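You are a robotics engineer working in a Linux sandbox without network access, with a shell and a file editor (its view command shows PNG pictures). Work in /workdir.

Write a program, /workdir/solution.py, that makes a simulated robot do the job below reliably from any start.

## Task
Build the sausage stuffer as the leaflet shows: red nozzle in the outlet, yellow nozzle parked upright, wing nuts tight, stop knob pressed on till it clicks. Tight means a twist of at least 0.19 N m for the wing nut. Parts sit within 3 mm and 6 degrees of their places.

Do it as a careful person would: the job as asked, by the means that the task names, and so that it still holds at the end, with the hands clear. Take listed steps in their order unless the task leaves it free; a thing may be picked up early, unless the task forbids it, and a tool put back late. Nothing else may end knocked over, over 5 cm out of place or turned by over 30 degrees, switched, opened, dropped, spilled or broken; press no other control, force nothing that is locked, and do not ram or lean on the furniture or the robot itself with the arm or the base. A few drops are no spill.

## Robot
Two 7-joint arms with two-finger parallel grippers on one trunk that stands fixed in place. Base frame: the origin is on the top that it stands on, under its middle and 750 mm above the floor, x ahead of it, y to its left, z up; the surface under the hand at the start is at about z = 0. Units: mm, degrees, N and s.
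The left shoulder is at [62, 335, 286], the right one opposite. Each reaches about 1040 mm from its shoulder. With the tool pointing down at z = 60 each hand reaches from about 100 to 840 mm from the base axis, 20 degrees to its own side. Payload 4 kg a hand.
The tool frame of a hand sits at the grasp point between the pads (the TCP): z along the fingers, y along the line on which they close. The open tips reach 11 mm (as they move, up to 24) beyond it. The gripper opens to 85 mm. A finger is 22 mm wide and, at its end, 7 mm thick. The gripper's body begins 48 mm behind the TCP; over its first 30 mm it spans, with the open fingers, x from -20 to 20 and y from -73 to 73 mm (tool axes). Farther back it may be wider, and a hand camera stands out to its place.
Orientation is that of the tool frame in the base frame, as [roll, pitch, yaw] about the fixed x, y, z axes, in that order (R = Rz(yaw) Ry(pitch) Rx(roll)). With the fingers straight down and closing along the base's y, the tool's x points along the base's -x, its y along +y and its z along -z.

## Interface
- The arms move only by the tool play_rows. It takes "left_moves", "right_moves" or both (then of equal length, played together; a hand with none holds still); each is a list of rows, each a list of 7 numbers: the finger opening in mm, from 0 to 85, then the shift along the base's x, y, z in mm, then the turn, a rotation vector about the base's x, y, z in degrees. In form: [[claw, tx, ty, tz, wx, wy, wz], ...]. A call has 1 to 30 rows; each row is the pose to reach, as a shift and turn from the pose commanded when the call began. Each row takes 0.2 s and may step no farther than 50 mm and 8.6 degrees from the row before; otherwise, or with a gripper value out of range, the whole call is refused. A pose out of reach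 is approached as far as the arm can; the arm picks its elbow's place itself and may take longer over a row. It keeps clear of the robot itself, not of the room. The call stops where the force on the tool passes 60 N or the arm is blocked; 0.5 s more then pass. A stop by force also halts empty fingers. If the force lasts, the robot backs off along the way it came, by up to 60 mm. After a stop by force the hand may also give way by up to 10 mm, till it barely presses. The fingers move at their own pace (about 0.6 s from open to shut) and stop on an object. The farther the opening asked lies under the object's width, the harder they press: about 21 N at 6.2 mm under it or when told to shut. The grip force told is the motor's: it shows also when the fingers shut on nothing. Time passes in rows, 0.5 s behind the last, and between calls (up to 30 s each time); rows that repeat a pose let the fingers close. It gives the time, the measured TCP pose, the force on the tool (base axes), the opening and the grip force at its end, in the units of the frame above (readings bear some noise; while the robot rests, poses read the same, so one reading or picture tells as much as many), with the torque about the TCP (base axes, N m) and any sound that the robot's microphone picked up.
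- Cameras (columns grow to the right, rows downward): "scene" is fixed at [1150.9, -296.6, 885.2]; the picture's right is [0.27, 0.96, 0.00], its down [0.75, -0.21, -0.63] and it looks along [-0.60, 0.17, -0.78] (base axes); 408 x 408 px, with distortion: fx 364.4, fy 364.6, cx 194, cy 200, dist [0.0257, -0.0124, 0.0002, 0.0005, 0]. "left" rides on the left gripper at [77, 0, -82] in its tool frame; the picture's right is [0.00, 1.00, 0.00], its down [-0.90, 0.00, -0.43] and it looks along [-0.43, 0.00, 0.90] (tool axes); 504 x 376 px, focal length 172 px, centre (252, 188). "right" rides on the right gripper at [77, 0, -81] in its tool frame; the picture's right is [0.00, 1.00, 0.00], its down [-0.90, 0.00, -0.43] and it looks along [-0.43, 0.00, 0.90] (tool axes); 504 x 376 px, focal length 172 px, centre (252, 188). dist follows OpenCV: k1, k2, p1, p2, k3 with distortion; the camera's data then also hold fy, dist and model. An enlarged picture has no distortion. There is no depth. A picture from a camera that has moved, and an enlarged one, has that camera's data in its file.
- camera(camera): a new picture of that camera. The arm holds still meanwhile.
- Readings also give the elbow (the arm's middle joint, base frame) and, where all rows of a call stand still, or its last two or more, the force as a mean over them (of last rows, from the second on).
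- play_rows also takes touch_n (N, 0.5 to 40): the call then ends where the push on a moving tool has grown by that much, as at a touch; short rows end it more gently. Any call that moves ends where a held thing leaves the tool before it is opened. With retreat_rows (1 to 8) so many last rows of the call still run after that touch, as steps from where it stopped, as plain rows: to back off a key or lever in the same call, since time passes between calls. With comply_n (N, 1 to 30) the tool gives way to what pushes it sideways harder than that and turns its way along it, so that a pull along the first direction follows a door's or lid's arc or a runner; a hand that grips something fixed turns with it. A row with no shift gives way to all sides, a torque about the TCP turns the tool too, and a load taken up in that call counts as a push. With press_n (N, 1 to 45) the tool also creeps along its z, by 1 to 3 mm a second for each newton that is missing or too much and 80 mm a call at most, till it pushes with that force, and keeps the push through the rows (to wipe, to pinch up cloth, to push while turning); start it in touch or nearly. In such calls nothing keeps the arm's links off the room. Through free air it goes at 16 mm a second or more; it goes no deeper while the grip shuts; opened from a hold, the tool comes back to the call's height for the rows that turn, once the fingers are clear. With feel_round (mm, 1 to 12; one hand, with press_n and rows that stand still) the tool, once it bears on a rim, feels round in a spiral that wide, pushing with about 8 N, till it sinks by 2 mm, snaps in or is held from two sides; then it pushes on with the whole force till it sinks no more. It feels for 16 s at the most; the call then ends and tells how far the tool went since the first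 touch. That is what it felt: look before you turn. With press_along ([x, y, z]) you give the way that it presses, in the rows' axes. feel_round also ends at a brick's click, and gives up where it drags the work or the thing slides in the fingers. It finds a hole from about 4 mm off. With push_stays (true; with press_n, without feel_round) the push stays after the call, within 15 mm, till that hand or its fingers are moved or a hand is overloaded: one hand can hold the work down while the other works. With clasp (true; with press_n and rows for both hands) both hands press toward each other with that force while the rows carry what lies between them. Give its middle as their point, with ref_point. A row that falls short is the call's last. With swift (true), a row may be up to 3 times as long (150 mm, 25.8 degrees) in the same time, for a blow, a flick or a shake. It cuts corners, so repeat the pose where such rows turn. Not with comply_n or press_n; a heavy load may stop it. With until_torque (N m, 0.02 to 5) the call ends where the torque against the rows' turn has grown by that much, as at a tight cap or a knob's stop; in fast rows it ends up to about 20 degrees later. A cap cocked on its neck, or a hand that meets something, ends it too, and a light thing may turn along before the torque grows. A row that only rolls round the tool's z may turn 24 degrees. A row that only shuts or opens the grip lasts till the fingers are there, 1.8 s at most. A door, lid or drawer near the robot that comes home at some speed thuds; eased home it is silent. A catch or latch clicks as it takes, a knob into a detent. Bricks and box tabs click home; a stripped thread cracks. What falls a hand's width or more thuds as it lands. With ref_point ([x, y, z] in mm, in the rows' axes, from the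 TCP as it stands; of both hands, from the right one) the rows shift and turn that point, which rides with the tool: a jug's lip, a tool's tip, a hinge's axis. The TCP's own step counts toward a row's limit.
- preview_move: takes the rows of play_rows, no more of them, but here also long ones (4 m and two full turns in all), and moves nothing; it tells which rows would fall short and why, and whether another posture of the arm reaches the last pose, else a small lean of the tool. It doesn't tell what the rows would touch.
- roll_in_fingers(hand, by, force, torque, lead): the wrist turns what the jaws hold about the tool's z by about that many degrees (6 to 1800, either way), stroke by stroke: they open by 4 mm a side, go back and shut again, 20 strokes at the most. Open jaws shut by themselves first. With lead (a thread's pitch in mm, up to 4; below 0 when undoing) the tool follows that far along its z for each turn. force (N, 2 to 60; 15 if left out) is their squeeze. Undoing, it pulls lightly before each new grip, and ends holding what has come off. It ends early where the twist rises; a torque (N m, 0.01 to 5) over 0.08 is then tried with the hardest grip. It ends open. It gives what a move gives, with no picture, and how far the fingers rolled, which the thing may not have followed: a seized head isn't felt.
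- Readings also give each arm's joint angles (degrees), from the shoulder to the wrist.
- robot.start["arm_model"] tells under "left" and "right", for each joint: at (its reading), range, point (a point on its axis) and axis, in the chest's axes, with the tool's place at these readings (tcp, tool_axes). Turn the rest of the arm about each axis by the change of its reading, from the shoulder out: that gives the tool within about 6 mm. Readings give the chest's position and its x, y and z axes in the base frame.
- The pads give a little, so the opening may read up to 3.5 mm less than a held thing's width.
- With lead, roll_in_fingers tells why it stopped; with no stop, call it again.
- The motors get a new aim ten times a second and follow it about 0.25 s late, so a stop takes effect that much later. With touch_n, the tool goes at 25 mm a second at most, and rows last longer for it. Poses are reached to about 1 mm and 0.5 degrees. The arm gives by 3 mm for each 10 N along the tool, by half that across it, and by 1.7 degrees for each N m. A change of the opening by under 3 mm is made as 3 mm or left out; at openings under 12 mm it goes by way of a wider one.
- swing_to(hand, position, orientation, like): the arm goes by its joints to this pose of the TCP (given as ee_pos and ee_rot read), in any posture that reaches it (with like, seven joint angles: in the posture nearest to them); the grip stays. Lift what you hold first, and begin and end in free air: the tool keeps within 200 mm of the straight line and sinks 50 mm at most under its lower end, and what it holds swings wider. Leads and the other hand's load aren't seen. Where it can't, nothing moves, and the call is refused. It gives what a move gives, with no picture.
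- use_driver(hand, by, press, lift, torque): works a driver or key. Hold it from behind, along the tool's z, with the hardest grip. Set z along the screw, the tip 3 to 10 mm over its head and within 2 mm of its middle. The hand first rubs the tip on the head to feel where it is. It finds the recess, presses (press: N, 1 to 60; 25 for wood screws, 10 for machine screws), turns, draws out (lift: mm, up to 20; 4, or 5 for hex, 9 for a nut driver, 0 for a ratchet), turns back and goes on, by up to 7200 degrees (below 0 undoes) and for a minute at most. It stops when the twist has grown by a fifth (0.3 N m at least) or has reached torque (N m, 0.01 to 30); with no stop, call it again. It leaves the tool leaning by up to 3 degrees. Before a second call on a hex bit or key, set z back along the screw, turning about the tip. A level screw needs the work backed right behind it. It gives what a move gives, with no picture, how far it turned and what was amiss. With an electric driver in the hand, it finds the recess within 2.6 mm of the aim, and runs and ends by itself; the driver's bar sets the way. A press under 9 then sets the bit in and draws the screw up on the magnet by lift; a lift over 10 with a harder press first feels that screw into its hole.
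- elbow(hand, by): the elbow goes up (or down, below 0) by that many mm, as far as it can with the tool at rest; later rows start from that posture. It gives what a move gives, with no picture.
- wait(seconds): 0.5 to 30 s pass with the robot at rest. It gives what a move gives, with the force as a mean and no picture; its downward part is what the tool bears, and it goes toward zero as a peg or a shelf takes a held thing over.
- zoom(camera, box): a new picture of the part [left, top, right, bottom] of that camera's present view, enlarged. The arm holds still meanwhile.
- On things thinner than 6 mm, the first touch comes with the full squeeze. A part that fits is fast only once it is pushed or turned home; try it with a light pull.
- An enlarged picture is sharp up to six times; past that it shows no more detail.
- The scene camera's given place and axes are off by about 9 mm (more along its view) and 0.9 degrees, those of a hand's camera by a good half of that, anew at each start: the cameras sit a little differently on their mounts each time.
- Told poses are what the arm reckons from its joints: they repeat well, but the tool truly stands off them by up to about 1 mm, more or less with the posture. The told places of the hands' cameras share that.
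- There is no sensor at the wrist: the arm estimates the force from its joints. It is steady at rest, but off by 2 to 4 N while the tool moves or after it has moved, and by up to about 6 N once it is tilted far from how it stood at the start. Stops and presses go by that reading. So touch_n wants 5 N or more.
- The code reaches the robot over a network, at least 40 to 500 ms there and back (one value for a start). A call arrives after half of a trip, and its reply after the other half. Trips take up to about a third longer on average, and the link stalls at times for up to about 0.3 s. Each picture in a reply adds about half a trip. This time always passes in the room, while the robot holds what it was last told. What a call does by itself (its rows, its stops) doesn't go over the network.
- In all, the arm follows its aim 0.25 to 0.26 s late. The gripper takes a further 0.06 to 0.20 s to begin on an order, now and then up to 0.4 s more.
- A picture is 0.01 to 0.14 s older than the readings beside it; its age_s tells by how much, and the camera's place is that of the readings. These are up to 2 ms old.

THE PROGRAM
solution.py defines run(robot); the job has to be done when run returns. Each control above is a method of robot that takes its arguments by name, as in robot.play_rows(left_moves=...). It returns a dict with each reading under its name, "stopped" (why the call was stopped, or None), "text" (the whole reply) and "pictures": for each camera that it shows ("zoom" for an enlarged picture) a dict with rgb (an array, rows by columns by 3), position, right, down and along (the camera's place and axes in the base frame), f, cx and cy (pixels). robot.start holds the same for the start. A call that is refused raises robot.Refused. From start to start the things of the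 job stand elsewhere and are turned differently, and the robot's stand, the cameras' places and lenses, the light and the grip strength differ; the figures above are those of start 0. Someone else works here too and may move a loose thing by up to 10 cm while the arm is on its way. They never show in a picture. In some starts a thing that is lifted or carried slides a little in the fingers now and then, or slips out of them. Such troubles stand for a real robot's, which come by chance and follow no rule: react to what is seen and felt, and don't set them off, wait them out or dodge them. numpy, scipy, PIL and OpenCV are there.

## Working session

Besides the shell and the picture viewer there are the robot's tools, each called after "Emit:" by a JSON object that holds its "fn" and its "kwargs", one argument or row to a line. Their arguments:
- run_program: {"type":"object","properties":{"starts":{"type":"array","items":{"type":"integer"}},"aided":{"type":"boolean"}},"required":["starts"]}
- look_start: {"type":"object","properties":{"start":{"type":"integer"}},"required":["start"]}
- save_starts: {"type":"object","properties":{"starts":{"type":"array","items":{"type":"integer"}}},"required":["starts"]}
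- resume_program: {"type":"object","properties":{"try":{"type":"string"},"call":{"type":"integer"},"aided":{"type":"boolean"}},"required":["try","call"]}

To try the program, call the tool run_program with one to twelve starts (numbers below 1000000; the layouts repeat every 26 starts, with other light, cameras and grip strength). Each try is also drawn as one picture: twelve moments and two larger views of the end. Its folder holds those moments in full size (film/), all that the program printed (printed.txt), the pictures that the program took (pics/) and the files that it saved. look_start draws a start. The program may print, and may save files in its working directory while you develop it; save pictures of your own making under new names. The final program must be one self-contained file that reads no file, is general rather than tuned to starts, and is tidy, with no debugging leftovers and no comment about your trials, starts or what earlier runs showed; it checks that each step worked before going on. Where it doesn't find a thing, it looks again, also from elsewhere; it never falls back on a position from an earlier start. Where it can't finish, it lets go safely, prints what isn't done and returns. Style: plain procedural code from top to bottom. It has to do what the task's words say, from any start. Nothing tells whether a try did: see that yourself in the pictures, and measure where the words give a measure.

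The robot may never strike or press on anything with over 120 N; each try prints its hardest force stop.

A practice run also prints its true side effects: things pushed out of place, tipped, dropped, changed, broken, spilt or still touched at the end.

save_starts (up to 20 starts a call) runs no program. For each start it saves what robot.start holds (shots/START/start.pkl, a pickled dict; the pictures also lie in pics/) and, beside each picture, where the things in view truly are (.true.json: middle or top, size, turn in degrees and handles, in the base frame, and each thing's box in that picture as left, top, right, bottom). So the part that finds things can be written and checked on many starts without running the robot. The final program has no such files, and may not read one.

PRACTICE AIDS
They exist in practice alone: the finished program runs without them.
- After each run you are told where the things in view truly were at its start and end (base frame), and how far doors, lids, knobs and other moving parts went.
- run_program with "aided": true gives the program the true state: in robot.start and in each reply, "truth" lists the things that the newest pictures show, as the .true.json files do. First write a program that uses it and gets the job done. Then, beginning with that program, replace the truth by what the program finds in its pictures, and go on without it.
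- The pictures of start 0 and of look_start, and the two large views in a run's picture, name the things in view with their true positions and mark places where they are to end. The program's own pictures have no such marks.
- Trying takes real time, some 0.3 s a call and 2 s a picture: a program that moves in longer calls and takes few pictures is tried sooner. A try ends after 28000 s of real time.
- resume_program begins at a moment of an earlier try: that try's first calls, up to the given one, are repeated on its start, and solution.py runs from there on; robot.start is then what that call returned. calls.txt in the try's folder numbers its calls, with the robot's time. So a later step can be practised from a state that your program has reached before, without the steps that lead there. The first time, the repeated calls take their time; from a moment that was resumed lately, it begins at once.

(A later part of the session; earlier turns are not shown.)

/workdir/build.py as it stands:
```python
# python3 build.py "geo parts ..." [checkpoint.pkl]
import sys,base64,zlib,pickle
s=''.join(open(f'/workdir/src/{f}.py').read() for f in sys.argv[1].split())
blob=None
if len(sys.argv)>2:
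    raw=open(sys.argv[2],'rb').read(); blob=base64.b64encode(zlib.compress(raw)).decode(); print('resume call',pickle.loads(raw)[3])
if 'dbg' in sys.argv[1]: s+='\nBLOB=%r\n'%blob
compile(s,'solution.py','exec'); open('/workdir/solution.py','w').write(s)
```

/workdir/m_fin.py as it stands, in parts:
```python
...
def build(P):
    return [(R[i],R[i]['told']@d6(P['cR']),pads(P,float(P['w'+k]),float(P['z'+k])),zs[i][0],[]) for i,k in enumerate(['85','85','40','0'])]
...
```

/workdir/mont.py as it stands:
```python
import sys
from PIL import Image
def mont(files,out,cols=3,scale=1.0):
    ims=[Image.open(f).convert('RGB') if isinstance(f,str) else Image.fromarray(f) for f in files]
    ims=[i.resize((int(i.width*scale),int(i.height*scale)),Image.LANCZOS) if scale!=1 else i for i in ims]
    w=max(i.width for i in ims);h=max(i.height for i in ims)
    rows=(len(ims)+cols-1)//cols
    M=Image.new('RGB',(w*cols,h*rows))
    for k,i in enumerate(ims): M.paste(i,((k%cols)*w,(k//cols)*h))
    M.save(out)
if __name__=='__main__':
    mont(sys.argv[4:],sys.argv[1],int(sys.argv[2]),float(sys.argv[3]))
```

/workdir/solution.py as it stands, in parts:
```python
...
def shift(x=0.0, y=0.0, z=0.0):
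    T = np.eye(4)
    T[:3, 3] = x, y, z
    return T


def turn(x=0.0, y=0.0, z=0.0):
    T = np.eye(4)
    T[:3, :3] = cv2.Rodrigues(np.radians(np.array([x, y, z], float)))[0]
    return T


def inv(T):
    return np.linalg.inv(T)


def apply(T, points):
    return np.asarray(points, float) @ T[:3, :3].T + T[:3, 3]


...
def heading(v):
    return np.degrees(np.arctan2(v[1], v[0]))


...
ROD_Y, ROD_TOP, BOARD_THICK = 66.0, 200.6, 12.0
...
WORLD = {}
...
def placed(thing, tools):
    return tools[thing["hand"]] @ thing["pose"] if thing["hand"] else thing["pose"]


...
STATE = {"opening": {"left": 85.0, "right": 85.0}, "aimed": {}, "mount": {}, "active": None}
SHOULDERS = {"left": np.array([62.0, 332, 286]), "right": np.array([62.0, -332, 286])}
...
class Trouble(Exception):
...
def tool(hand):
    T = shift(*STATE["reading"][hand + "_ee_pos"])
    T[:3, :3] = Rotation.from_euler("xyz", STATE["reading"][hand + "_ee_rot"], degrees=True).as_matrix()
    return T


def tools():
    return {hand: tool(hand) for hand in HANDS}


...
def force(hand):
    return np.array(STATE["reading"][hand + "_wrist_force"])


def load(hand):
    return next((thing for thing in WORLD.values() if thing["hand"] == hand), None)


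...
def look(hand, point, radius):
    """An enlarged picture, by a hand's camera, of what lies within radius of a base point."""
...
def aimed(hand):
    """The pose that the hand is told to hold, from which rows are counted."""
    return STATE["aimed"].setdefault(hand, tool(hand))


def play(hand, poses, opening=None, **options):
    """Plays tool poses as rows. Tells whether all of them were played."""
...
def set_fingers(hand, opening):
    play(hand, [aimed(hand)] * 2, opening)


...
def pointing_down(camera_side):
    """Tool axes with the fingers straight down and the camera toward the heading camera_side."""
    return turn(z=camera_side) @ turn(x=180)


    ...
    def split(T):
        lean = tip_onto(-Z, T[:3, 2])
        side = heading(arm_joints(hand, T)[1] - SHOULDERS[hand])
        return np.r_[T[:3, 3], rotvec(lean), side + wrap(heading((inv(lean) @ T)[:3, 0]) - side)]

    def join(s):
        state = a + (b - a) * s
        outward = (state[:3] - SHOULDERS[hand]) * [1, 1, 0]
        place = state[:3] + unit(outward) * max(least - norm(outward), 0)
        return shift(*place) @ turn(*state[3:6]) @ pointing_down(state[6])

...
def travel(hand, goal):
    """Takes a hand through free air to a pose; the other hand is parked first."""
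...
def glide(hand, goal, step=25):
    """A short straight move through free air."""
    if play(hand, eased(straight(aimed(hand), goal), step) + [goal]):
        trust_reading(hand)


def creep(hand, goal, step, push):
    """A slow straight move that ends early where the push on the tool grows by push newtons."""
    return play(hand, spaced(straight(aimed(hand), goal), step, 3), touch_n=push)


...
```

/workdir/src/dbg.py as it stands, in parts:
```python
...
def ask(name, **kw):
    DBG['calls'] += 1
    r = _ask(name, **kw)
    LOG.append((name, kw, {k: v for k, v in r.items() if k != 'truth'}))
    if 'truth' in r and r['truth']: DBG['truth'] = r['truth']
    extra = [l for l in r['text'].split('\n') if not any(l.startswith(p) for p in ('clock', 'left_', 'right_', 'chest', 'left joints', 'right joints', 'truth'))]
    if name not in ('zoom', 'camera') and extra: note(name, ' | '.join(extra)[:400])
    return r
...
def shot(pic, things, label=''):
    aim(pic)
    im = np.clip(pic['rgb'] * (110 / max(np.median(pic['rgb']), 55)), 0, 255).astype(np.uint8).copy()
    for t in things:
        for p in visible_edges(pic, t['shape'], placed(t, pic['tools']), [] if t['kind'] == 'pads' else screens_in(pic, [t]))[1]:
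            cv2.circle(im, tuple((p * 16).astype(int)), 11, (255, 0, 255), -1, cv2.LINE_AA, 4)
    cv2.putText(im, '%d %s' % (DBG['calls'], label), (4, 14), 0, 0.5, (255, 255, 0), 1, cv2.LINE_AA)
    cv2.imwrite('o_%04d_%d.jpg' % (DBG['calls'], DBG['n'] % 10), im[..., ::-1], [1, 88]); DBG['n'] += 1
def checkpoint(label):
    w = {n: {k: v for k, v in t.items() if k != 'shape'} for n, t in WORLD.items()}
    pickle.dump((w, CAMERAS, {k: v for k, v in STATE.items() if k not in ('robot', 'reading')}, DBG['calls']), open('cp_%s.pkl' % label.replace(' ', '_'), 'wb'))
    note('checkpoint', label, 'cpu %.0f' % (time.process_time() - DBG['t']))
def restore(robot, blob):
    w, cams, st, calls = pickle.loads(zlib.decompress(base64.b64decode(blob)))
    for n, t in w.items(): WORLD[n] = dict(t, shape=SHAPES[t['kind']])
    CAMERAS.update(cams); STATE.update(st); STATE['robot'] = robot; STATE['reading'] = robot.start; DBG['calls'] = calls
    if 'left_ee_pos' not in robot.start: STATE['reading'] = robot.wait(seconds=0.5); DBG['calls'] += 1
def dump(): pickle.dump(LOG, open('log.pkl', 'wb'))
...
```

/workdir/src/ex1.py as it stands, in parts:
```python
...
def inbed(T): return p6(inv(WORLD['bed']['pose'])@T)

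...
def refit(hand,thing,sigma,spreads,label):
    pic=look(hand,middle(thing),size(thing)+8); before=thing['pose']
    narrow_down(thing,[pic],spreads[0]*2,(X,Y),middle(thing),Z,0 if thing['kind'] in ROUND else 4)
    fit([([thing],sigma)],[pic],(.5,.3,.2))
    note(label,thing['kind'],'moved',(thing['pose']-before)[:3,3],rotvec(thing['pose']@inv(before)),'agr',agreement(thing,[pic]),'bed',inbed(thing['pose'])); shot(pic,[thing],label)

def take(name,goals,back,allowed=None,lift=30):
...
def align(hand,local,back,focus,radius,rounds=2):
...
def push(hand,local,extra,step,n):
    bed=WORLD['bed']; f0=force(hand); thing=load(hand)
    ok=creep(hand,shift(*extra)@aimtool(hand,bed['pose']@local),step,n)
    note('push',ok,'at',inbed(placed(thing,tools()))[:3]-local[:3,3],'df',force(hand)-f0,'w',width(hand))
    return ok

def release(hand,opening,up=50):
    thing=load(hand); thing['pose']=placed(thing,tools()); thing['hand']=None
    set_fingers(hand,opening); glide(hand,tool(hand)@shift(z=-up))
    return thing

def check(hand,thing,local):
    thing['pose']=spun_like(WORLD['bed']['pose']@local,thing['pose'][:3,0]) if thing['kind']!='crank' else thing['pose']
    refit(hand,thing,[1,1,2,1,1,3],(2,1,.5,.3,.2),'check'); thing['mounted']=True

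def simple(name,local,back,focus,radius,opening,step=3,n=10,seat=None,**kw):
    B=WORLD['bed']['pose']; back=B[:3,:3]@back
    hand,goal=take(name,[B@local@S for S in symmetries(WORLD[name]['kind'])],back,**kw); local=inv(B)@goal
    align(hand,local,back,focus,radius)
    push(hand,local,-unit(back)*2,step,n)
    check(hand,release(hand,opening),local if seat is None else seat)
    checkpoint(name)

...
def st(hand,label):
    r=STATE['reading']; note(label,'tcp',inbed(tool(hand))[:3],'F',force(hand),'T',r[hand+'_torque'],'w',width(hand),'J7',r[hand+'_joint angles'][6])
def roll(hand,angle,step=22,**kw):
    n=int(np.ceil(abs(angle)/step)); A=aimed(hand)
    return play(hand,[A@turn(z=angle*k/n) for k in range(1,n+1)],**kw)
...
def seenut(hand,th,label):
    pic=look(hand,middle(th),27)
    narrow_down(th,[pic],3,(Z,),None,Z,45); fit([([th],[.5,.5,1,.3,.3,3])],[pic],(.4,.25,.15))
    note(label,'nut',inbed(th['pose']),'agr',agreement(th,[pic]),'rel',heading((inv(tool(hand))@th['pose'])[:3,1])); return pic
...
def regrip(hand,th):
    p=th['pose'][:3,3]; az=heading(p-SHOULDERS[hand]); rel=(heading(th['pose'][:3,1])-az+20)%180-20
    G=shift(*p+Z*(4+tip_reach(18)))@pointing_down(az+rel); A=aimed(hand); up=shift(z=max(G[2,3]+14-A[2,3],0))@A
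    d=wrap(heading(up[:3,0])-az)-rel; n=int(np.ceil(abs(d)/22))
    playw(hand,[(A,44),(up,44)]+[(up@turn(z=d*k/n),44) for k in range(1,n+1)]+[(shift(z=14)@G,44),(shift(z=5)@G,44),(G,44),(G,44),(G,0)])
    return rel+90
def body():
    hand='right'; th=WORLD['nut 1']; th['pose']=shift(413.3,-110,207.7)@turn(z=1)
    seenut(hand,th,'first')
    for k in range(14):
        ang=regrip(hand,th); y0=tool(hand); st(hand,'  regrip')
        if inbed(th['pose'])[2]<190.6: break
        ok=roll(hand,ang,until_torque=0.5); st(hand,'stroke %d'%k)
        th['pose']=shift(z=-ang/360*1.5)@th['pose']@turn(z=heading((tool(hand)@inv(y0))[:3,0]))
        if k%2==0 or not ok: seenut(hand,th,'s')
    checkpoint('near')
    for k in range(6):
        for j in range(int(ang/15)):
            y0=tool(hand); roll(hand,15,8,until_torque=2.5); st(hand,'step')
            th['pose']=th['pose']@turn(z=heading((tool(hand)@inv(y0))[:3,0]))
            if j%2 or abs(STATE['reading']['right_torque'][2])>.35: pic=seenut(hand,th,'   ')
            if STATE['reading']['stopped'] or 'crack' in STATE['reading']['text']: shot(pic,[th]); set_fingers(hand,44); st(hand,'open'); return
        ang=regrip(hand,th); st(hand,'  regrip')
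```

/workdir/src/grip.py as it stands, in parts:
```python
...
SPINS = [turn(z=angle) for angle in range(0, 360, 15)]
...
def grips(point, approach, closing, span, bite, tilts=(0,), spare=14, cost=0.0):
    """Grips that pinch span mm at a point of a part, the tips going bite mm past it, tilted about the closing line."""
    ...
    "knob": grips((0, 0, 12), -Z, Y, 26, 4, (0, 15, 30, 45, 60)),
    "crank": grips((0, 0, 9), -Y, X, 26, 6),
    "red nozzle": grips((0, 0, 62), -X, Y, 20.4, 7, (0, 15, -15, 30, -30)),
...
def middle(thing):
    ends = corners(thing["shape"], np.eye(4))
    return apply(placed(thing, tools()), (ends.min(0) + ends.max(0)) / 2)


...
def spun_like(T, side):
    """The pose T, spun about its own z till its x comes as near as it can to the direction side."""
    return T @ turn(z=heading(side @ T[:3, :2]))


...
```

```bash
cd /workdir && cat runs/012_start20/notes.txt | cut -c1-150 | awk 'NR<=62 || NR%5==0'
```

```text
[163 298s] first nut [   0.46   65.82  196.21   -0.01    0.12 -134.21] agr 0.74 rel 0.13
[164 302s]   regrip tcp [  0.55  65.58 224.75] F [-2.3  1.9  0.6] T [-0.3, -0.54, 0.13] w 17.90 J7 11.20
[165 305s] stroke 0 tcp [ -0.65  65.79 224.55] F [-0.4 -1.9 -0.2] T [-0.13, -0.26, 0.09] w 17.90 J7 -79.10
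[166 305s] s nut [ -0.02  65.57 195.3    0.13   0.03  77.46] agr 0.68 rel -0.14
[167 311s]   regrip tcp [  0.06  65.79 224.15] F [-2.   1.6  0.8] T [-0.42, -0.05, 0.14] w 17.90 J7 38.20
[168 314s] stroke 1 tcp [ -0.08  65.65 223.55] F [-1.3 -1.1  1.4] T [0.07, -0.13, 0.14] w 17.90 J7 -76.80
[169 320s]   regrip tcp [ -0.08  65.93 223.25] F [-4.8 -0.3  0.8] T [-0.21, -0.49, 0.31] w 17.90 J7 38.80
[170 323s] stroke 2 tcp [  0.2   65.65 222.75] F [-0.1  1.6  0.4] T [-0.34, -0.28, 0.09] w 17.90 J7 -76.90
[171 323s] s nut [ -0.31  65.46 194.43   0.2    0.01  77.78] agr 0.70 rel -0.36
[172 329s]   regrip tcp [ -0.08  65.93 222.85] F [-3.   0.9  0.7] T [-0.19, -0.15, 0.04] w 17.90 J7 39.20
[173 332s] stroke 3 tcp [  0.34  65.65 222.45] F [-5.7  1.8 -0.5] T [-0.17, -0.65, 0.22] w 17.90 J7 -75.50
[174 337s]   regrip tcp [ -0.01  65.86 221.85] F [-5.1  1.  -1.9] T [-0.4, -0.42, 0.26] w 17.90 J7 40.40
[175 340s] stroke 4 tcp [  0.13  65.58 221.55] F [-2.1 -0.2 -0.8] T [0.01, -0.29, 0.35] w 17.90 J7 -75.00
[176 340s] s nut [  0.01  65.64 193.13   0.11   0.02  77.61] agr 0.71 rel -0.09
[177 346s]   regrip tcp [ -0.22  65.93 221.55] F [-1.3 -1.7  2.8] T [-0.09, -0.16, 0.28] w 17.90 J7 41.30
[178 349s] stroke 5 tcp [  0.2   65.65 221.05] F [-3.6 -0.6  0.5] T [-0.03, -0.58, 0.23] w 17.90 J7 -74.20
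[179 354s]   regrip tcp [  0.41  65.86 220.55] F [-3.3  3.   1.7] T [-0.43, -0.37, 0.13] w 17.90 J7 41.20
[180 357s] stroke 6 tcp [ -0.43  65.58 219.75] F [-1.9  0.9 -0.2] T [-0.14, -0.45, 0.09] w 17.90 J7 -73.90
[181 357s] s nut [  0.05  65.42 191.71   0.11  -0.01  77.49] agr 0.71 rel 0.03
[182 363s]   regrip tcp [  0.13  65.72 219.95] F [-3.6 -0.4 -0.1] T [-0.1, -0.19, 0.2] w 17.90 J7 42.30
[183 366s] stroke 7 tcp [ -0.08  65.51 219.35] F [-2.9 -1.2  0.5] T [-0.03, -0.63, 0.1] w 17.90 J7 -73.50
[184 371s]   regrip tcp [  0.27  66.   219.25] F [-3.1  1.5 -1.7] T [-0.42, -0.29, 0.18] w 17.90 J7 42.50
[185 374s] stroke 8 tcp [ -0.01  65.43 218.75] F [-2.3 -1.  -1.8] T [-0.45, -0.56, 0.28] w 17.90 J7 -73.20
[186 374s] s nut [  0.17  65.38 190.32   0.05  -0.01  77.85] agr 0.73 rel -0.63
[187 380s]   regrip tcp [  0.49  65.65 218.45] F [-3.7 -0.2 -0.2] T [-0.3, -0.43, 0.17] w 17.90 J7 41.10
[187 380s] checkpoint near cpu 1
[188 382s] step tcp [  0.42  65.58 218.45] F [-0.7  1.6 -0.3] T [-0.31, -0.14, 0.11] w 17.90 J7 28.90
[189 383s] step tcp [  0.42  65.58 218.35] F [-2.1  1.3  0.6] T [-0.17, -0.42, 0.19] w 17.90 J7 15.90
[190 383s]     nut [  0.14  65.68 190.01   0.08   0.03  47.82] agr 0.74 rel -179.79
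[191 384s] step tcp [  0.35  65.51 218.35] F [-2.   0.8  0.2] T [-0.15, -0.42, 0.14] w 17.90 J7 3.40
[192 386s] step tcp [  0.27  65.58 218.35] F [-2.2  1.6 -0.6] T [-0.26, -0.31, 0.16] w 17.90 J7 -8.40
[193 386s]     nut [  0.36  65.83 189.95  -0.01   0.02  17.99] agr 0.72 rel -179.87
[194 387s] step tcp [  0.2   65.51 218.25] F [-0.7  0.6  0.6] T [0.06, -0.25, 0.06] w 17.90 J7 -20.90
[195 389s] step tcp [  0.2   65.51 218.25] F [-1.2  1.   0.2] T [-0.07, -0.36, 0.15] w 17.90 J7 -32.70
[196 389s]     nut [ -0.    65.8  189.91   0.07   0.1  -11.88] agr 0.76 rel -179.90
[197 391s] step tcp [  0.2   65.51 218.25] F [-1.5  1.5  1.3] T [-0.07, -0.24, 0.14] w 17.90 J7 -45.60
[198 393s] step tcp [  0.06  65.51 218.25] F [-3.5 -1.9 -4.2] T [0.13, -0.43, 0.36] w 17.90 J7 -57.30
[199 393s]     nut [  0.35  65.87 189.71   0.07   0.11 -41.87] agr 0.73 rel -179.91
[200 394s] step tcp [  0.2   65.51 218.25] F [-1.4  1.5 -1.8] T [-0.59, -0.29, 0.13] w 17.90 J7 -70.40
[201 395s] step tcp [ -0.08  65.65 218.15] F [-1.6  1.1 -4.6] T [-0.01, -0.27, 0.14] w 17.90 J7 -82.40
[202 395s]     nut [  0.35  65.73 189.6    0.07   0.11 -71.91] agr 0.73 rel -179.87
[203 397s] step tcp [ -0.22  65.65 218.15] F [-2.   0.5 -5.1] T [-0.11, -0.55, 0.23] w 17.90 J7 -94.80
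[204 398s] step tcp [ -0.22  65.65 218.15] F [-1.6 -0.7 -2.7] T [-0.12, -0.12, 0.16] w 17.90 J7 -107.90
[205 398s]     nut [   0.26   65.34  189.57    0.07    0.09 -101.73] agr 0.72 rel -179.95
[206 405s]   regrip tcp [  0.84  65.72 219.55] F [-3.9 -0.4  2.1] T [-0.3, -0.34, 0.25] w 17.90 J7 36.60
[207 407s] step tcp [  0.63  65.65 219.45] F [-6.   0.6  0.2] T [-0.15, -0.53, 0.26] w 17.90 J7 23.80
[208 408s] step tcp [  0.49  65.51 219.45] F [-1.9 -0.2  3.4] T [-0.14, -0.3, 0.08] w 17.90 J7 10.50
[209 408s]     nut [   0.16   65.91  189.49    0.01    0.17 -131.63] agr 0.74 rel 0.15
[210 410s] step tcp [  0.7   65.29 219.25] F [-2.1  1.9  6.1] T [-0.5, -0.42, 0.17] w 17.90 J7 -2.20
[211 411s] step tcp [  0.49  65.22 219.25] F [-2.8  1.3  6.7] T [-0.31, -0.36, 0.32] w 17.90 J7 -14.20
[212 411s]     nut [   0.31   66.15  189.42   -0.01    0.02 -161.45] agr 0.70 rel 0.17
[213 413s] step tcp [  0.35  65.22 219.25] F [-2.5  1.6  3.5] T [-0.3, -0.48, 0.12] w 17.90 J7 -26.90
[214 414s] step tcp [  0.13  65.15 219.15] F [-0.7  1.7  0.7] T [-0.41, -0.24, 0.11] w 17.90 J7 -39.30
[215 414s]     nut [  0.04  65.83 189.11   0.04  -0.19 168.41] agr 0.75 rel 0.31
[216 416s] step tcp [ -0.36  65.08 219.15] F [-3.8  0.8  3.3] T [-0.12, -0.47, 0.22] w 17.90 J7 -51.90
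[217 417s] step tcp [ -0.43  65.15 219.15] F [ 0.9 -0.1  3.3] T [-0.27, -0.21, 0.2] w 17.90 J7 -63.80
[218 417s]     nut [  0.25  65.69 189.09   0.15   0.04 138.2 ] agr 0.71 rel 0.02
[219 418s] step tcp [ -0.5   65.36 219.05] F [-1.2  1.   2.5] T [-0.31, -0.55, 0.09] w 17.90 J7 -76.40
[220 420s] step tcp [ -0.5   65.5  219.05] F [-0.2  1.8  2.2] T [-0.74, -0.15, 0.26] w 17.90 J7 -88.50
[221 420s]     nut [  0.25  65.77 189.35   0.27   0.05 108.08] agr 0.72 rel 0.04
[222 421s] step tcp [ -0.57  65.57 218.95] F [-2.1  0.1  2.7] T [-0.35, -0.51, 0.22] w 17.90 J7 -100.90
[223 422s] step tcp [ -0.36  65.65 218.95] F [-2.2 -0.4  4. ] T [-0.37, -0.45, 0.1] w 17.90 J7 -113.80
[226 430s] step tcp [  0.06  65.93 216.95] F [-1.5  1.5 -0.8] T [-0.39, -0.22, 0.18] w 17.90 J7 22.50
[231 434s]     nut [  0.35  65.91 188.47   0.1    0.06  18.56] agr 0.70 rel -179.44
[236 440s] step tcp [  0.06  65.79 216.65] F [-0.7  2.   0.3] T [-0.32, -0.33, 0.16] w 17.60 J7 -65.80
[241 446s] step tcp [  0.06  65.79 216.55] F [0.3 1.6 0.7] T [-0.2, -0.22, 0.24] w 16.80 J7 -101.90
[246 456s] step tcp [  0.42  66.   218.35] F [-2.   1.5  0.7] T [-0.36, -0.05, 0.21] w 16.80 J7 32.50
[251 461s] step tcp [  0.2   65.79 217.85] F [-1.4  0.  -1.2] T [-0.1, -0.32, 0.2] w 16.80 J7 -6.20
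[256 465s] step tcp [  0.2   65.65 217.45] F [-1.  -0.5  2.2] T [-0.07, -0.31, 0.31] w 17.30 J7 -43.60
[261 469s]     nut [  0.21  65.57 188.29   0.19   0.6  166.4 ] agr 0.67 rel -30.88
[266 474s] step tcp [ -7.07  63.16 217.14] F [ 8.9 -4.7  0.1] T [-0.28, -0.24, 0.63] w 25.60 J7 -105.00
[271 480s]     nut [  1.37  66.94 189.25  -0.18   1.18 154.77] agr 0.57 rel -33.45
[276 489s]   regrip tcp [  1.05  68.19 217.95] F [-3.  -1.  -0.1] T [-0.48, -0.42, 0.16] w 17.60 J7 -72.80
[281 493s] step tcp [ -1.42  66.7  217.05] F [ 3.5 -4.3 -0.3] T [-0.82, -0.37, 0.9] w 24.30 J7 -110.50
```

```bash
cd /workdir && cat runs/012_start20/notes.txt | sed -n 63,108p | sed 's/tcp \[[^]]* \([0-9.]*\) *\] F/z \1 F/' | cut -c1-130; cd runs/012_start20; python3 ../../mont.py /tmp/a.png 3 0.8 $(ls pics/*zoom.png | tail -22 | awk 'NR%4==1')
```

```text
[224 422s]     nut [ -0.    65.46 188.88   0.15   0.04  78.7 ] agr 0.71 rel -0.18
[225 429s]   regrip z 217.05 F [-3.6 -0.5  0.9] T [-0.07, -0.42, 0.11] w 17.90 J7 35.90
[226 430s] step z 216.95 F [-1.5  1.5 -0.8] T [-0.39, -0.22, 0.18] w 17.90 J7 22.50
[227 431s] step z 216.95 F [-2.4 -0.8 -0.4] T [0.21, -0.52, 0.29] w 17.90 J7 9.40
[228 431s]     nut [  0.16  65.89 188.77   0.16   0.1   48.54] agr 0.74 rel -179.52
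[229 433s] step z 216.85 F [-2.6  2.7  1.2] T [-0.45, -0.36, 0.08] w 17.90 J7 -3.40
[230 434s] step z 216.85 F [-1.6  2.  -0.1] T [-0.1, -0.29, 0.16] w 17.90 J7 -16.20
[231 434s]     nut [  0.35  65.91 188.47   0.1    0.06  18.56] agr 0.70 rel -179.44
[232 436s] step z 216.85 F [-1.6  2.  -0.1] T [-0.22, -0.16, 0.1] w 17.90 J7 -28.90
[233 437s] step z 216.75 F [-1.   0.6  0.7] T [-0.01, -0.39, 0.18] w 17.90 J7 -40.70
[234 437s]     nut [  0.43  65.93 188.75   0.1    0.05 -11.59] agr 0.76 rel -179.09
[235 438s] step z 216.75 F [-1.6  0.3  1.1] T [-0.03, -0.36, 0.31] w 17.90 J7 -53.40
[236 440s] step z 216.65 F [-0.7  2.   0.3] T [-0.32, -0.33, 0.16] w 17.60 J7 -65.80
[237 440s]     nut [  0.26  65.66 188.42  -0.02   0.07 -32.62] agr 0.70 rel 171.84
[238 442s] step z 216.55 F [-1.7  2.   1.5] T [-0.34, -0.24, 0.14] w 16.80 J7 -77.70
[239 443s] step z 216.55 F [ 0.1  1.7 -0.1] T [-0.36, -0.21, 0.4] w 16.80 J7 -89.90
[240 443s]     nut [  0.11  65.67 188.83  -0.17   0.13 -47.16] agr 0.66 rel 156.48
[241 446s] step z 216.55 F [0.3 1.6 0.7] T [-0.2, -0.22, 0.24] w 16.80 J7 -101.90
[242 447s] step z 216.65 F [-0.8 -0.9 -0.5] T [-0.11, -0.2, 0.26] w 16.80 J7 -114.60
[243 447s]     nut [ -0.05  65.46 188.74  -0.23   0.11 -75.88] agr 0.65 rel 155.20
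[244 454s]   regrip z 219.25 F [-4.9 -1.7  4.7] T [-0.18, -0.35, 0.14] w 17.90 J7 58.60
[245 455s] step z 218.65 F [-3.7 -0.5  4. ] T [-0.54, -0.3, 0.18] w 17.30 J7 45.80
[246 456s] step z 218.35 F [-2.   1.5  0.7] T [-0.36, -0.05, 0.21] w 16.80 J7 32.50
[247 456s]     nut [  0.41  65.79 188.32  -0.05  -0.03 -81.43] agr 0.74 rel -23.75
[248 458s] step z 218.15 F [-7.2 -0.4  4.1] T [-0.33, -0.47, 0.33] w 16.80 J7 19.80
[249 459s] step z 217.95 F [-3.6  1.2  2.2] T [-0.2, -0.48, 0.39] w 16.80 J7 6.60
[250 459s]     nut [   0.3    65.74  188.26    0.14   -0.04 -109.92] agr 0.74 rel -25.56
[251 461s] step z 217.85 F [-1.4  0.  -1.2] T [-0.1, -0.32, 0.2] w 16.80 J7 -6.20
[252 462s] step z 217.65 F [-0.5  0.9  3.4] T [-0.28, -0.26, 0.56] w 17.30 J7 -18.60
[253 462s]     nut [   0.48   65.76  188.25   -0.04   -0.37 -135.14] agr 0.72 rel -29.74
[254 464s] step z 217.55 F [-3.2  1.5  4.7] T [-0.46, -0.5, 0.49] w 17.30 J7 -30.60
[255 464s]     nut [   0.45   65.6   188.26    0.04   -0.37 -150.33] agr 0.68 rel -29.55
[256 465s] step z 217.45 F [-1.  -0.5  2.2] T [-0.07, -0.31, 0.31] w 17.30 J7 -43.60
[257 465s]     nut [   0.38   65.65  188.5    -0.1    -0.44 -166.  ] agr 0.69 rel -29.28
[258 467s] step z 217.15 F [-1.9  2.   1.6] T [-0.35, -0.43, 0.77] w 17.30 J7 -55.40
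[259 467s]     nut [   0.27   65.65  188.35   -0.14   -0.57 -178.93] agr 0.69 rel -30.65
[260 469s] step z 217.15 F [-3.4 -0.5  1.4] T [-0.07, -0.54, 0.6] w 17.60 J7 -67.00
[261 469s]     nut [  0.21  65.57 188.29   0.19   0.6  166.4 ] agr 0.67 rel -30.88
[262 470s] step z 217.05 F [0.8 0.4 0.4] T [-0.18, -0.29, 1.51] w 20.00 J7 -78.70
[263 470s]     nut [  0.33  65.36 188.37   0.04   0.64 157.5 ] agr 0.68 rel -35.68
[264 472s] step z 216.65 F [-1.9  0.1  0. ] T [-0.2, -0.5, 2.42] w 29.60 J7 -89.40
[265 472s]     nut [  0.24  65.37 187.77   0.     0.5  157.42] agr 0.70 rel -49.20
[266 474s] step z 217.14 F [ 8.9 -4.7  0.1] T [-0.28, -0.24, 0.63] w 25.60 J7 -105.00
[267 474s]     nut [  0.78  65.83 190.33  -0.15   0.74 149.17] agr 0.22 rel -59.64
[268 478s]   regrip z 218.65 F [-1.6  1.7 -1.1] T [-0.19, -0.47, 0.14] w 17.60 J7 -70.70
[269 479s] step z 218.45 F [-2.5 -0.5  0.2] T [-0.48, -0.36, 0.16] w 16.30 J7 -83.50
```

View /tmp/a.png

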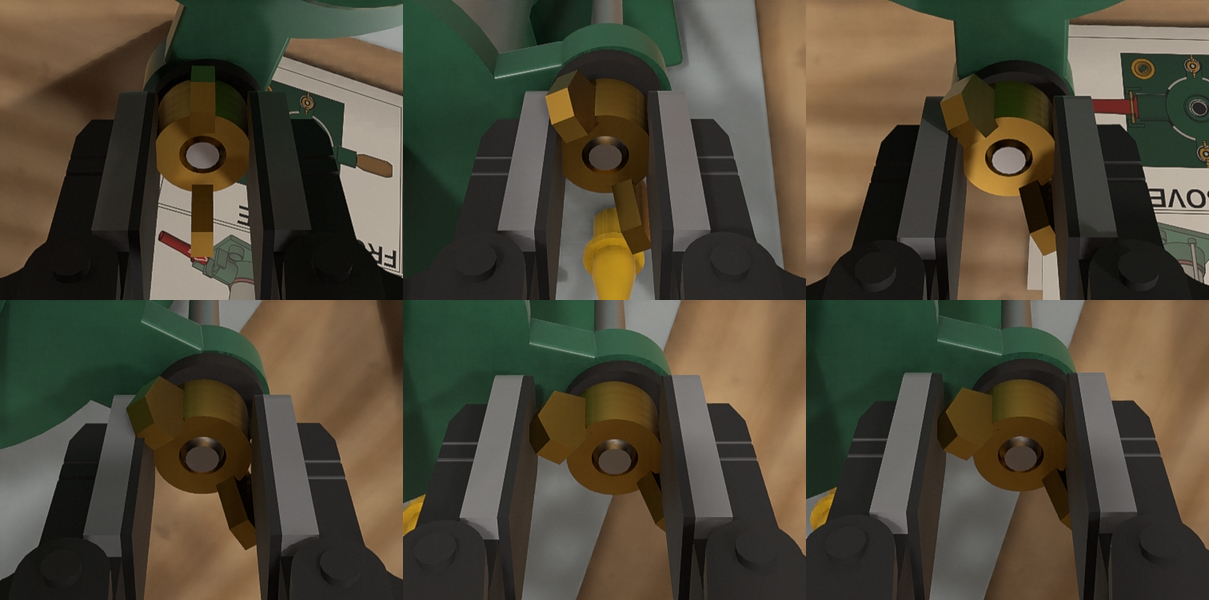

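```bash
cd /workdir
python3 - <<'EOF'
s=open('build.py').read()
s='''# python3 build.py "geo parts ..." [checkpoint.pkl ...]
import sys,base64,zlib,pickle,os
s=''.join(open(f'/workdir/src/{f}.py').read() for f in sys.argv[1].split())
blobs={}
for f in sys.argv[2:]:
    raw=open(f,'rb').read(); n=pickle.loads(raw)[3]
    t=[float(l.split()[1]) for l in open(os.path.dirname(f)+'/calls.txt') if l.split()[0]==str(n)][0]
    blobs[t]=base64.b64encode(zlib.compress(raw)).decode(); print(f,'resume call',n,t)
if 'dbg' in sys.argv[1]: s+='\\nBLOB=%r\\n'%blobs
compile(s,'solution.py','exec'); open('/workdir/solution.py','w').write(s)
'''
open('build.py','w').write(s)
s=open('src/dbg.py').read()
s=s.replace('''def restore(robot, blob):
''','''def restore(robot, blobs):
    if 'left_ee_pos' not in robot.start: first = robot.wait(seconds=0.5)
    else: first = robot.start
    blob = blobs[min(blobs, key=lambda t: abs(t - first['clock']))]
''').replace("""STATE['reading'] = robot.start; DBG['calls'] = calls
    if 'left_ee_pos' not in robot.start: STATE['reading'] = robot.wait(seconds=0.5); DBG['calls'] += 1""","""STATE['reading'] = first; DBG['calls'] = calls + (first is not robot.start)""")
open('src/dbg.py','w').write(s)
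s=open('src/grip.py').read()
s=s.replace("grips((0, 0, 9), -Y, X, 26, 6)","grips((0, 0, 9), Y, X, 26, 6) + grips((0, 0, 9), -Y, X, 26, 6)")
open('src/grip.py','w').write(s)
s=open('src/ex1.py').read()
a=s.index('def body():')
s=s[:a]+'''def stroke(hand,th,lim,step=22):
    ang=regrip(hand,th); y0=tool(hand); t0=STATE['reading'][hand+'_torque'][2]
    ok=roll(hand,ang,step,until_torque=lim); d=heading((tool(hand)@inv(y0))[:3,0]); st(hand,'stroke %d t0 %.2f'%(d,t0))
    th['pose']=shift(z=d/360*1.4)@th['pose']@turn(z=d)
    return ok
def tighten(hand,th):
    for k in range(6):
        ok=stroke(hand,th,0.6,8); play(hand,[aimed(hand)]*3); st(hand,'  rest'); pic=seenut(hand,th,'   ')
        if not ok: break
    shot(pic,[th]); set_fingers(hand,44); st(hand,'open'); glide(hand,aimed(hand)@shift(z=-50))
    refit(hand,WORLD['head'],[1,1,2,1,1,3],(1,),'head')
def press(hand,T,d,lim):
    set_fingers(hand,0); travel(hand,shift(*-d*15)@T)
    for n in lim:
        creep(hand,shift(*d*6)@T,1,n); st(hand,'press %d'%n)
    glide(hand,shift(*-d*15)@T)
def body():
    hand='right'; B=WORLD['bed']['pose']; u=B[:3,0]
    if STATE['reading']['clock']>300:
        one=WORLD['nut 1']; set_fingers(hand,44); glide(hand,aimed(hand)@shift(z=-50))
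        y=-66; local=shift(0,y,ROD_TOP)
        hand,goal=take('nut 2',[B@local@S for S in SPINS],Z*6); th=load(hand)
        az=heading(apply(B,[0,y,0])-SHOULDERS[hand])
        T=shift(*apply(B,[0,y,0]))@pointing_down(az+90); goal=spun_like(B@local,(T@th['pose'])[:3,0]); local=inv(B)@goal
        align(hand,local,Z*5,[0,y,205],28); push(hand,local,-Z*8,1,5); st(hand,'touch')
        roll(hand,180,press_n=4); th['pose']=placed(th,tools()); th['hand']=None; seenut(hand,th,'first')
        for k in range(16):
            ok=stroke(hand,th,0.5)
            if k%3==0 or not ok or inbed(th['pose'])[2]<190.5: seenut(hand,th,'s')
            if inbed(th['pose'])[2]<189.7: break
        set_fingers(hand,44); glide(hand,aimed(hand)@shift(z=-50)); th['mounted']=True; checkpoint('both')
        for t in (one,th,one):
            STATE['opening'][hand]=44
            travel(hand,shift(*t['pose'][:3,3]+Z*50)@pointing_down(heading(t['pose'][:3,3]-SHOULDERS[hand]))); seenut(hand,t,'over'); tighten(hand,t)
        checkpoint('tight')
        B=WORLD['bed']['pose']; local=shift(z=228)
        hand,goal=take('knob',[B@local@S for S in SPINS],Z*25); local=inv(B)@goal; th=load(hand)
        align(hand,local,Z*24,[0,0,245],35)
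        for n in (6,10,10): push(hand,local,-Z*8,1,n)
        th=release(hand,40); check(hand,th,inv(B)@th['pose'])
        T=th['pose']@shift(z=27+24.3); press(hand,shift(*T[:3,3])@pointing_down(30),-Z,(6,10,10)); STATE['opening'][hand]=50
        glide(hand,aimed(hand)@shift(z=-30)); check(hand,th,inv(B)@th['pose']); checkpoint('knob')
        local=shift(-54,0,203)@turn(y=-90)@turn(z=140)
        hand,goal=take('crank',[B@local],-u*38); th=load(hand)
        align(hand,local,-u*37,[-90,0,195],60)
        for n in (6,6): push(hand,local,u*2,1.5,n)
        checkpoint('crank in')
        th=release(hand,50); ask('wait',seconds=2); shot(look(hand,middle(th),90),[th]); shot(look(hand,apply(B,[-70,0,203]),35),[th]); checkpoint('crank')
    else:
        local=shift(60.1,0,35)@turn(y=90)
        hand,goal=take('red nozzle',[B@local@S for S in SPINS],u*35); local=inv(B)@goal; th=load(hand)
        align(hand,local,u*32,[105,0,35],55)
        for n in (6,6,6): push(hand,local,-u*2,1.5,n)
        th=release(hand,40); check(hand,th,local); refit(hand,WORLD['bed'],[2,2,1,.1,.1,2],(1.5,),'bed'); checkpoint('red')
        simple('fork',shift(92.4,0,11),Z*45,[92,0,60],50,42,step=1.5,n=6)
        simple('yellow nozzle',shift(72.5,-60.2,11),Z*23,[72,-60,50],55,35,step=2,n=6)
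'''
open('src/ex1.py','w').write(s)
EOF
python3 build.py "geo parts see arm grip dbg ex1" runs/012_start20/cp_near.pkl runs/011_start20/cp_washer_2.pkl
```

```text
runs/012_start20/cp_near.pkl resume call 187 380.5
runs/011_start20/cp_washer_2.pkl resume call 129 234.6
```

Emit:
{"fn": "resume_program", "kwargs": {
  "try": "012_start20",
  "call": 187
}}

```text
start 20: the program ran to its end; ended at 703 s after 139 calls; force stops 0; side effects: none; picture: runs/013_start20/film.png
truly, at the start (base frame, mm): barrel gasket middle [755.0, -295.0, 23.0], turned 135.0 degrees; stuffer barrel middle [656.0, -227.0, 72.0], turned 168.0 degrees; stuffer piston middle [661.0, -371.0, 104.0], turned 135.0 degrees; gear head middle [166.0, 153.0, 38.0], turned -153.0 degrees; thick washer middle [668.0, -32.0, 22.0], turned 135.0 degrees; thick washer middle [629.0, 7.0, 22.0], turned 135.0 degrees; stuffer crank middle [732.0, -137.0, 25.0], turned 135.0 degrees; wide nozzle middle [338.0, 278.0, 34.0], turned 169.0 degrees; thin nozzle middle [292.0, 64.0, 70.0], turned 17.0 degrees; nozzle fork middle [503.0, 133.0, 47.0], turned 135.0 degrees; wing nut middle [539.0, 83.0, 23.0], turned 36.0 degrees; wing nut middle [318.0, 122.0, 23.0], turned 131.0 degrees; stop knob middle [506.0, -247.0, 26.0], turned -13.0 degrees; sausage stuffer leaflet middle [438.0, -396.0, 133.0], turned 133.0 degrees; stuffer bed middle [445.0, -49.0, 113.0], turned 135.0 degrees; stuffer board middle [484.0, -25.0, 16.0], turned 135.0 degrees
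truly, at the end (base frame, mm): barrel gasket middle [460.0, -65.0, 65.0], turned -135.0 degrees; stuffer barrel middle [460.0, -62.0, 128.0], turned 135.0 degrees; stuffer piston middle [460.0, -62.0, 167.0], turned 120.0 degrees; gear head middle [474.0, -77.0, 208.0], turned 135.0 degrees; thick washer middle [506.0, -16.0, 200.0], turned -158.0 degrees; stuffer crank middle [782.0, -165.0, 25.0], turned 147.0 degrees; wide nozzle middle [338.0, 278.0, 34.0], turned -138.0 degrees; thin nozzle middle [292.0, 64.0, 70.0], turned 17.0 degrees; nozzle fork middle [503.0, 133.0, 47.0], turned 135.0 degrees; wing nut middle [413.0, -110.0, 213.0], turned 87.0 degrees; wing nut middle [507.0, -16.0, 212.0], turned 91.0 degrees; stop knob middle [460.0, -62.0, 262.0], turned 69.0 degrees; stuffer bed middle [445.0, -48.0, 113.0], turned 135.0 degrees; sausage stuffer leaflet middle [438.0, -396.0, 133.0], turned 133.0 degrees; stuffer board middle [484.0, -24.0, 16.0], turned 135.0 degrees
 row 3 (right hand): the force on the tool changed by as much as was asked; the commanded pose now lies on the row's line, as far along as the tool got
[321 696s] push False at [-33.54   0.01   0.24] df [ 0.8  0.1 -1.3] w 0.00
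[321 696s] checkpoint crank in cpu 11
[326 703s] checkpoint crank cpu 11
```

Emit:
{"fn": "resume_program", "kwargs": {
  "try": "011_start20",
  "call": 129
}}

```text
start 20: the program ran to its end; ended at 338 s after 57 calls; force stops 0; side effects: none; picture: runs/014_start20/film.png
truly, at the start (base frame, mm): barrel gasket middle [755.0, -295.0, 23.0], turned 135.0 degrees; stuffer barrel middle [656.0, -227.0, 72.0], turned 168.0 degrees; stuffer piston middle [661.0, -371.0, 104.0], turned 135.0 degrees; gear head middle [166.0, 153.0, 38.0], turned -153.0 degrees; thick washer middle [668.0, -32.0, 22.0], turned 135.0 degrees; thick washer middle [629.0, 7.0, 22.0], turned 135.0 degrees; stuffer crank middle [732.0, -137.0, 25.0], turned 135.0 degrees; wide nozzle middle [338.0, 278.0, 34.0], turned 169.0 degrees; thin nozzle middle [292.0, 64.0, 70.0], turned 17.0 degrees; nozzle fork middle [503.0, 133.0, 47.0], turned 135.0 degrees; wing nut middle [539.0, 83.0, 23.0], turned 36.0 degrees; wing nut middle [318.0, 122.0, 23.0], turned 131.0 degrees; stop knob middle [506.0, -247.0, 26.0], turned -13.0 degrees; sausage stuffer leaflet middle [438.0, -396.0, 133.0], turned 133.0 degrees; stuffer bed middle [445.0, -49.0, 113.0], turned 135.0 degrees; stuffer board middle [484.0, -25.0, 16.0], turned 135.0 degrees
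truly, at the end (base frame, mm): barrel gasket middle [460.0, -64.0, 65.0], turned -135.0 degrees; stuffer barrel middle [459.0, -63.0, 128.0], turned 135.0 degrees; stuffer piston middle [459.0, -63.0, 167.0], turned 120.0 degrees; gear head middle [474.0, -78.0, 208.0], turned 135.0 degrees; thick washer middle [414.0, -110.0, 200.0], turned -135.0 degrees; thick washer middle [506.0, -17.0, 200.0], turned -157.0 degrees; stuffer crank middle [732.0, -137.0, 25.0], turned 135.0 degrees; wide nozzle middle [376.0, 19.0, 46.0], turned -125.0 degrees; thin nozzle middle [451.0, 30.0, 84.0], turned 135.0 degrees; nozzle fork middle [394.0, 3.0, 61.0], turned 135.0 degrees; wing nut middle [539.0, 83.0, 23.0], turned 36.0 degrees; wing nut middle [318.0, 122.0, 23.0], turned 131.0 degrees; stop knob middle [506.0, -247.0, 26.0], turned -13.0 degrees; stuffer bed middle [445.0, -49.0, 113.0], turned 135.0 degrees; stuffer board middle [484.0, -25.0, 16.0], turned 135.0 degrees; sausage stuffer leaflet middle [438.0, -396.0, 133.0], turned 133.0 degrees
es on the row's line, as far along as the tool got
[183 334s] push False at [0.62 0.23 6.84] df [0.6 0.5 3.5] w 12.80
[186 338s] check yellow nozzle moved [-1.1   0.68  3.89] [-0.35 -0.41  0.  ] agr 0.87 bed [  73.77  -59.9    14.88   -0.84   -0.07 -179.85]
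[186 338s] checkpoint yellow nozzle cpu 8
```

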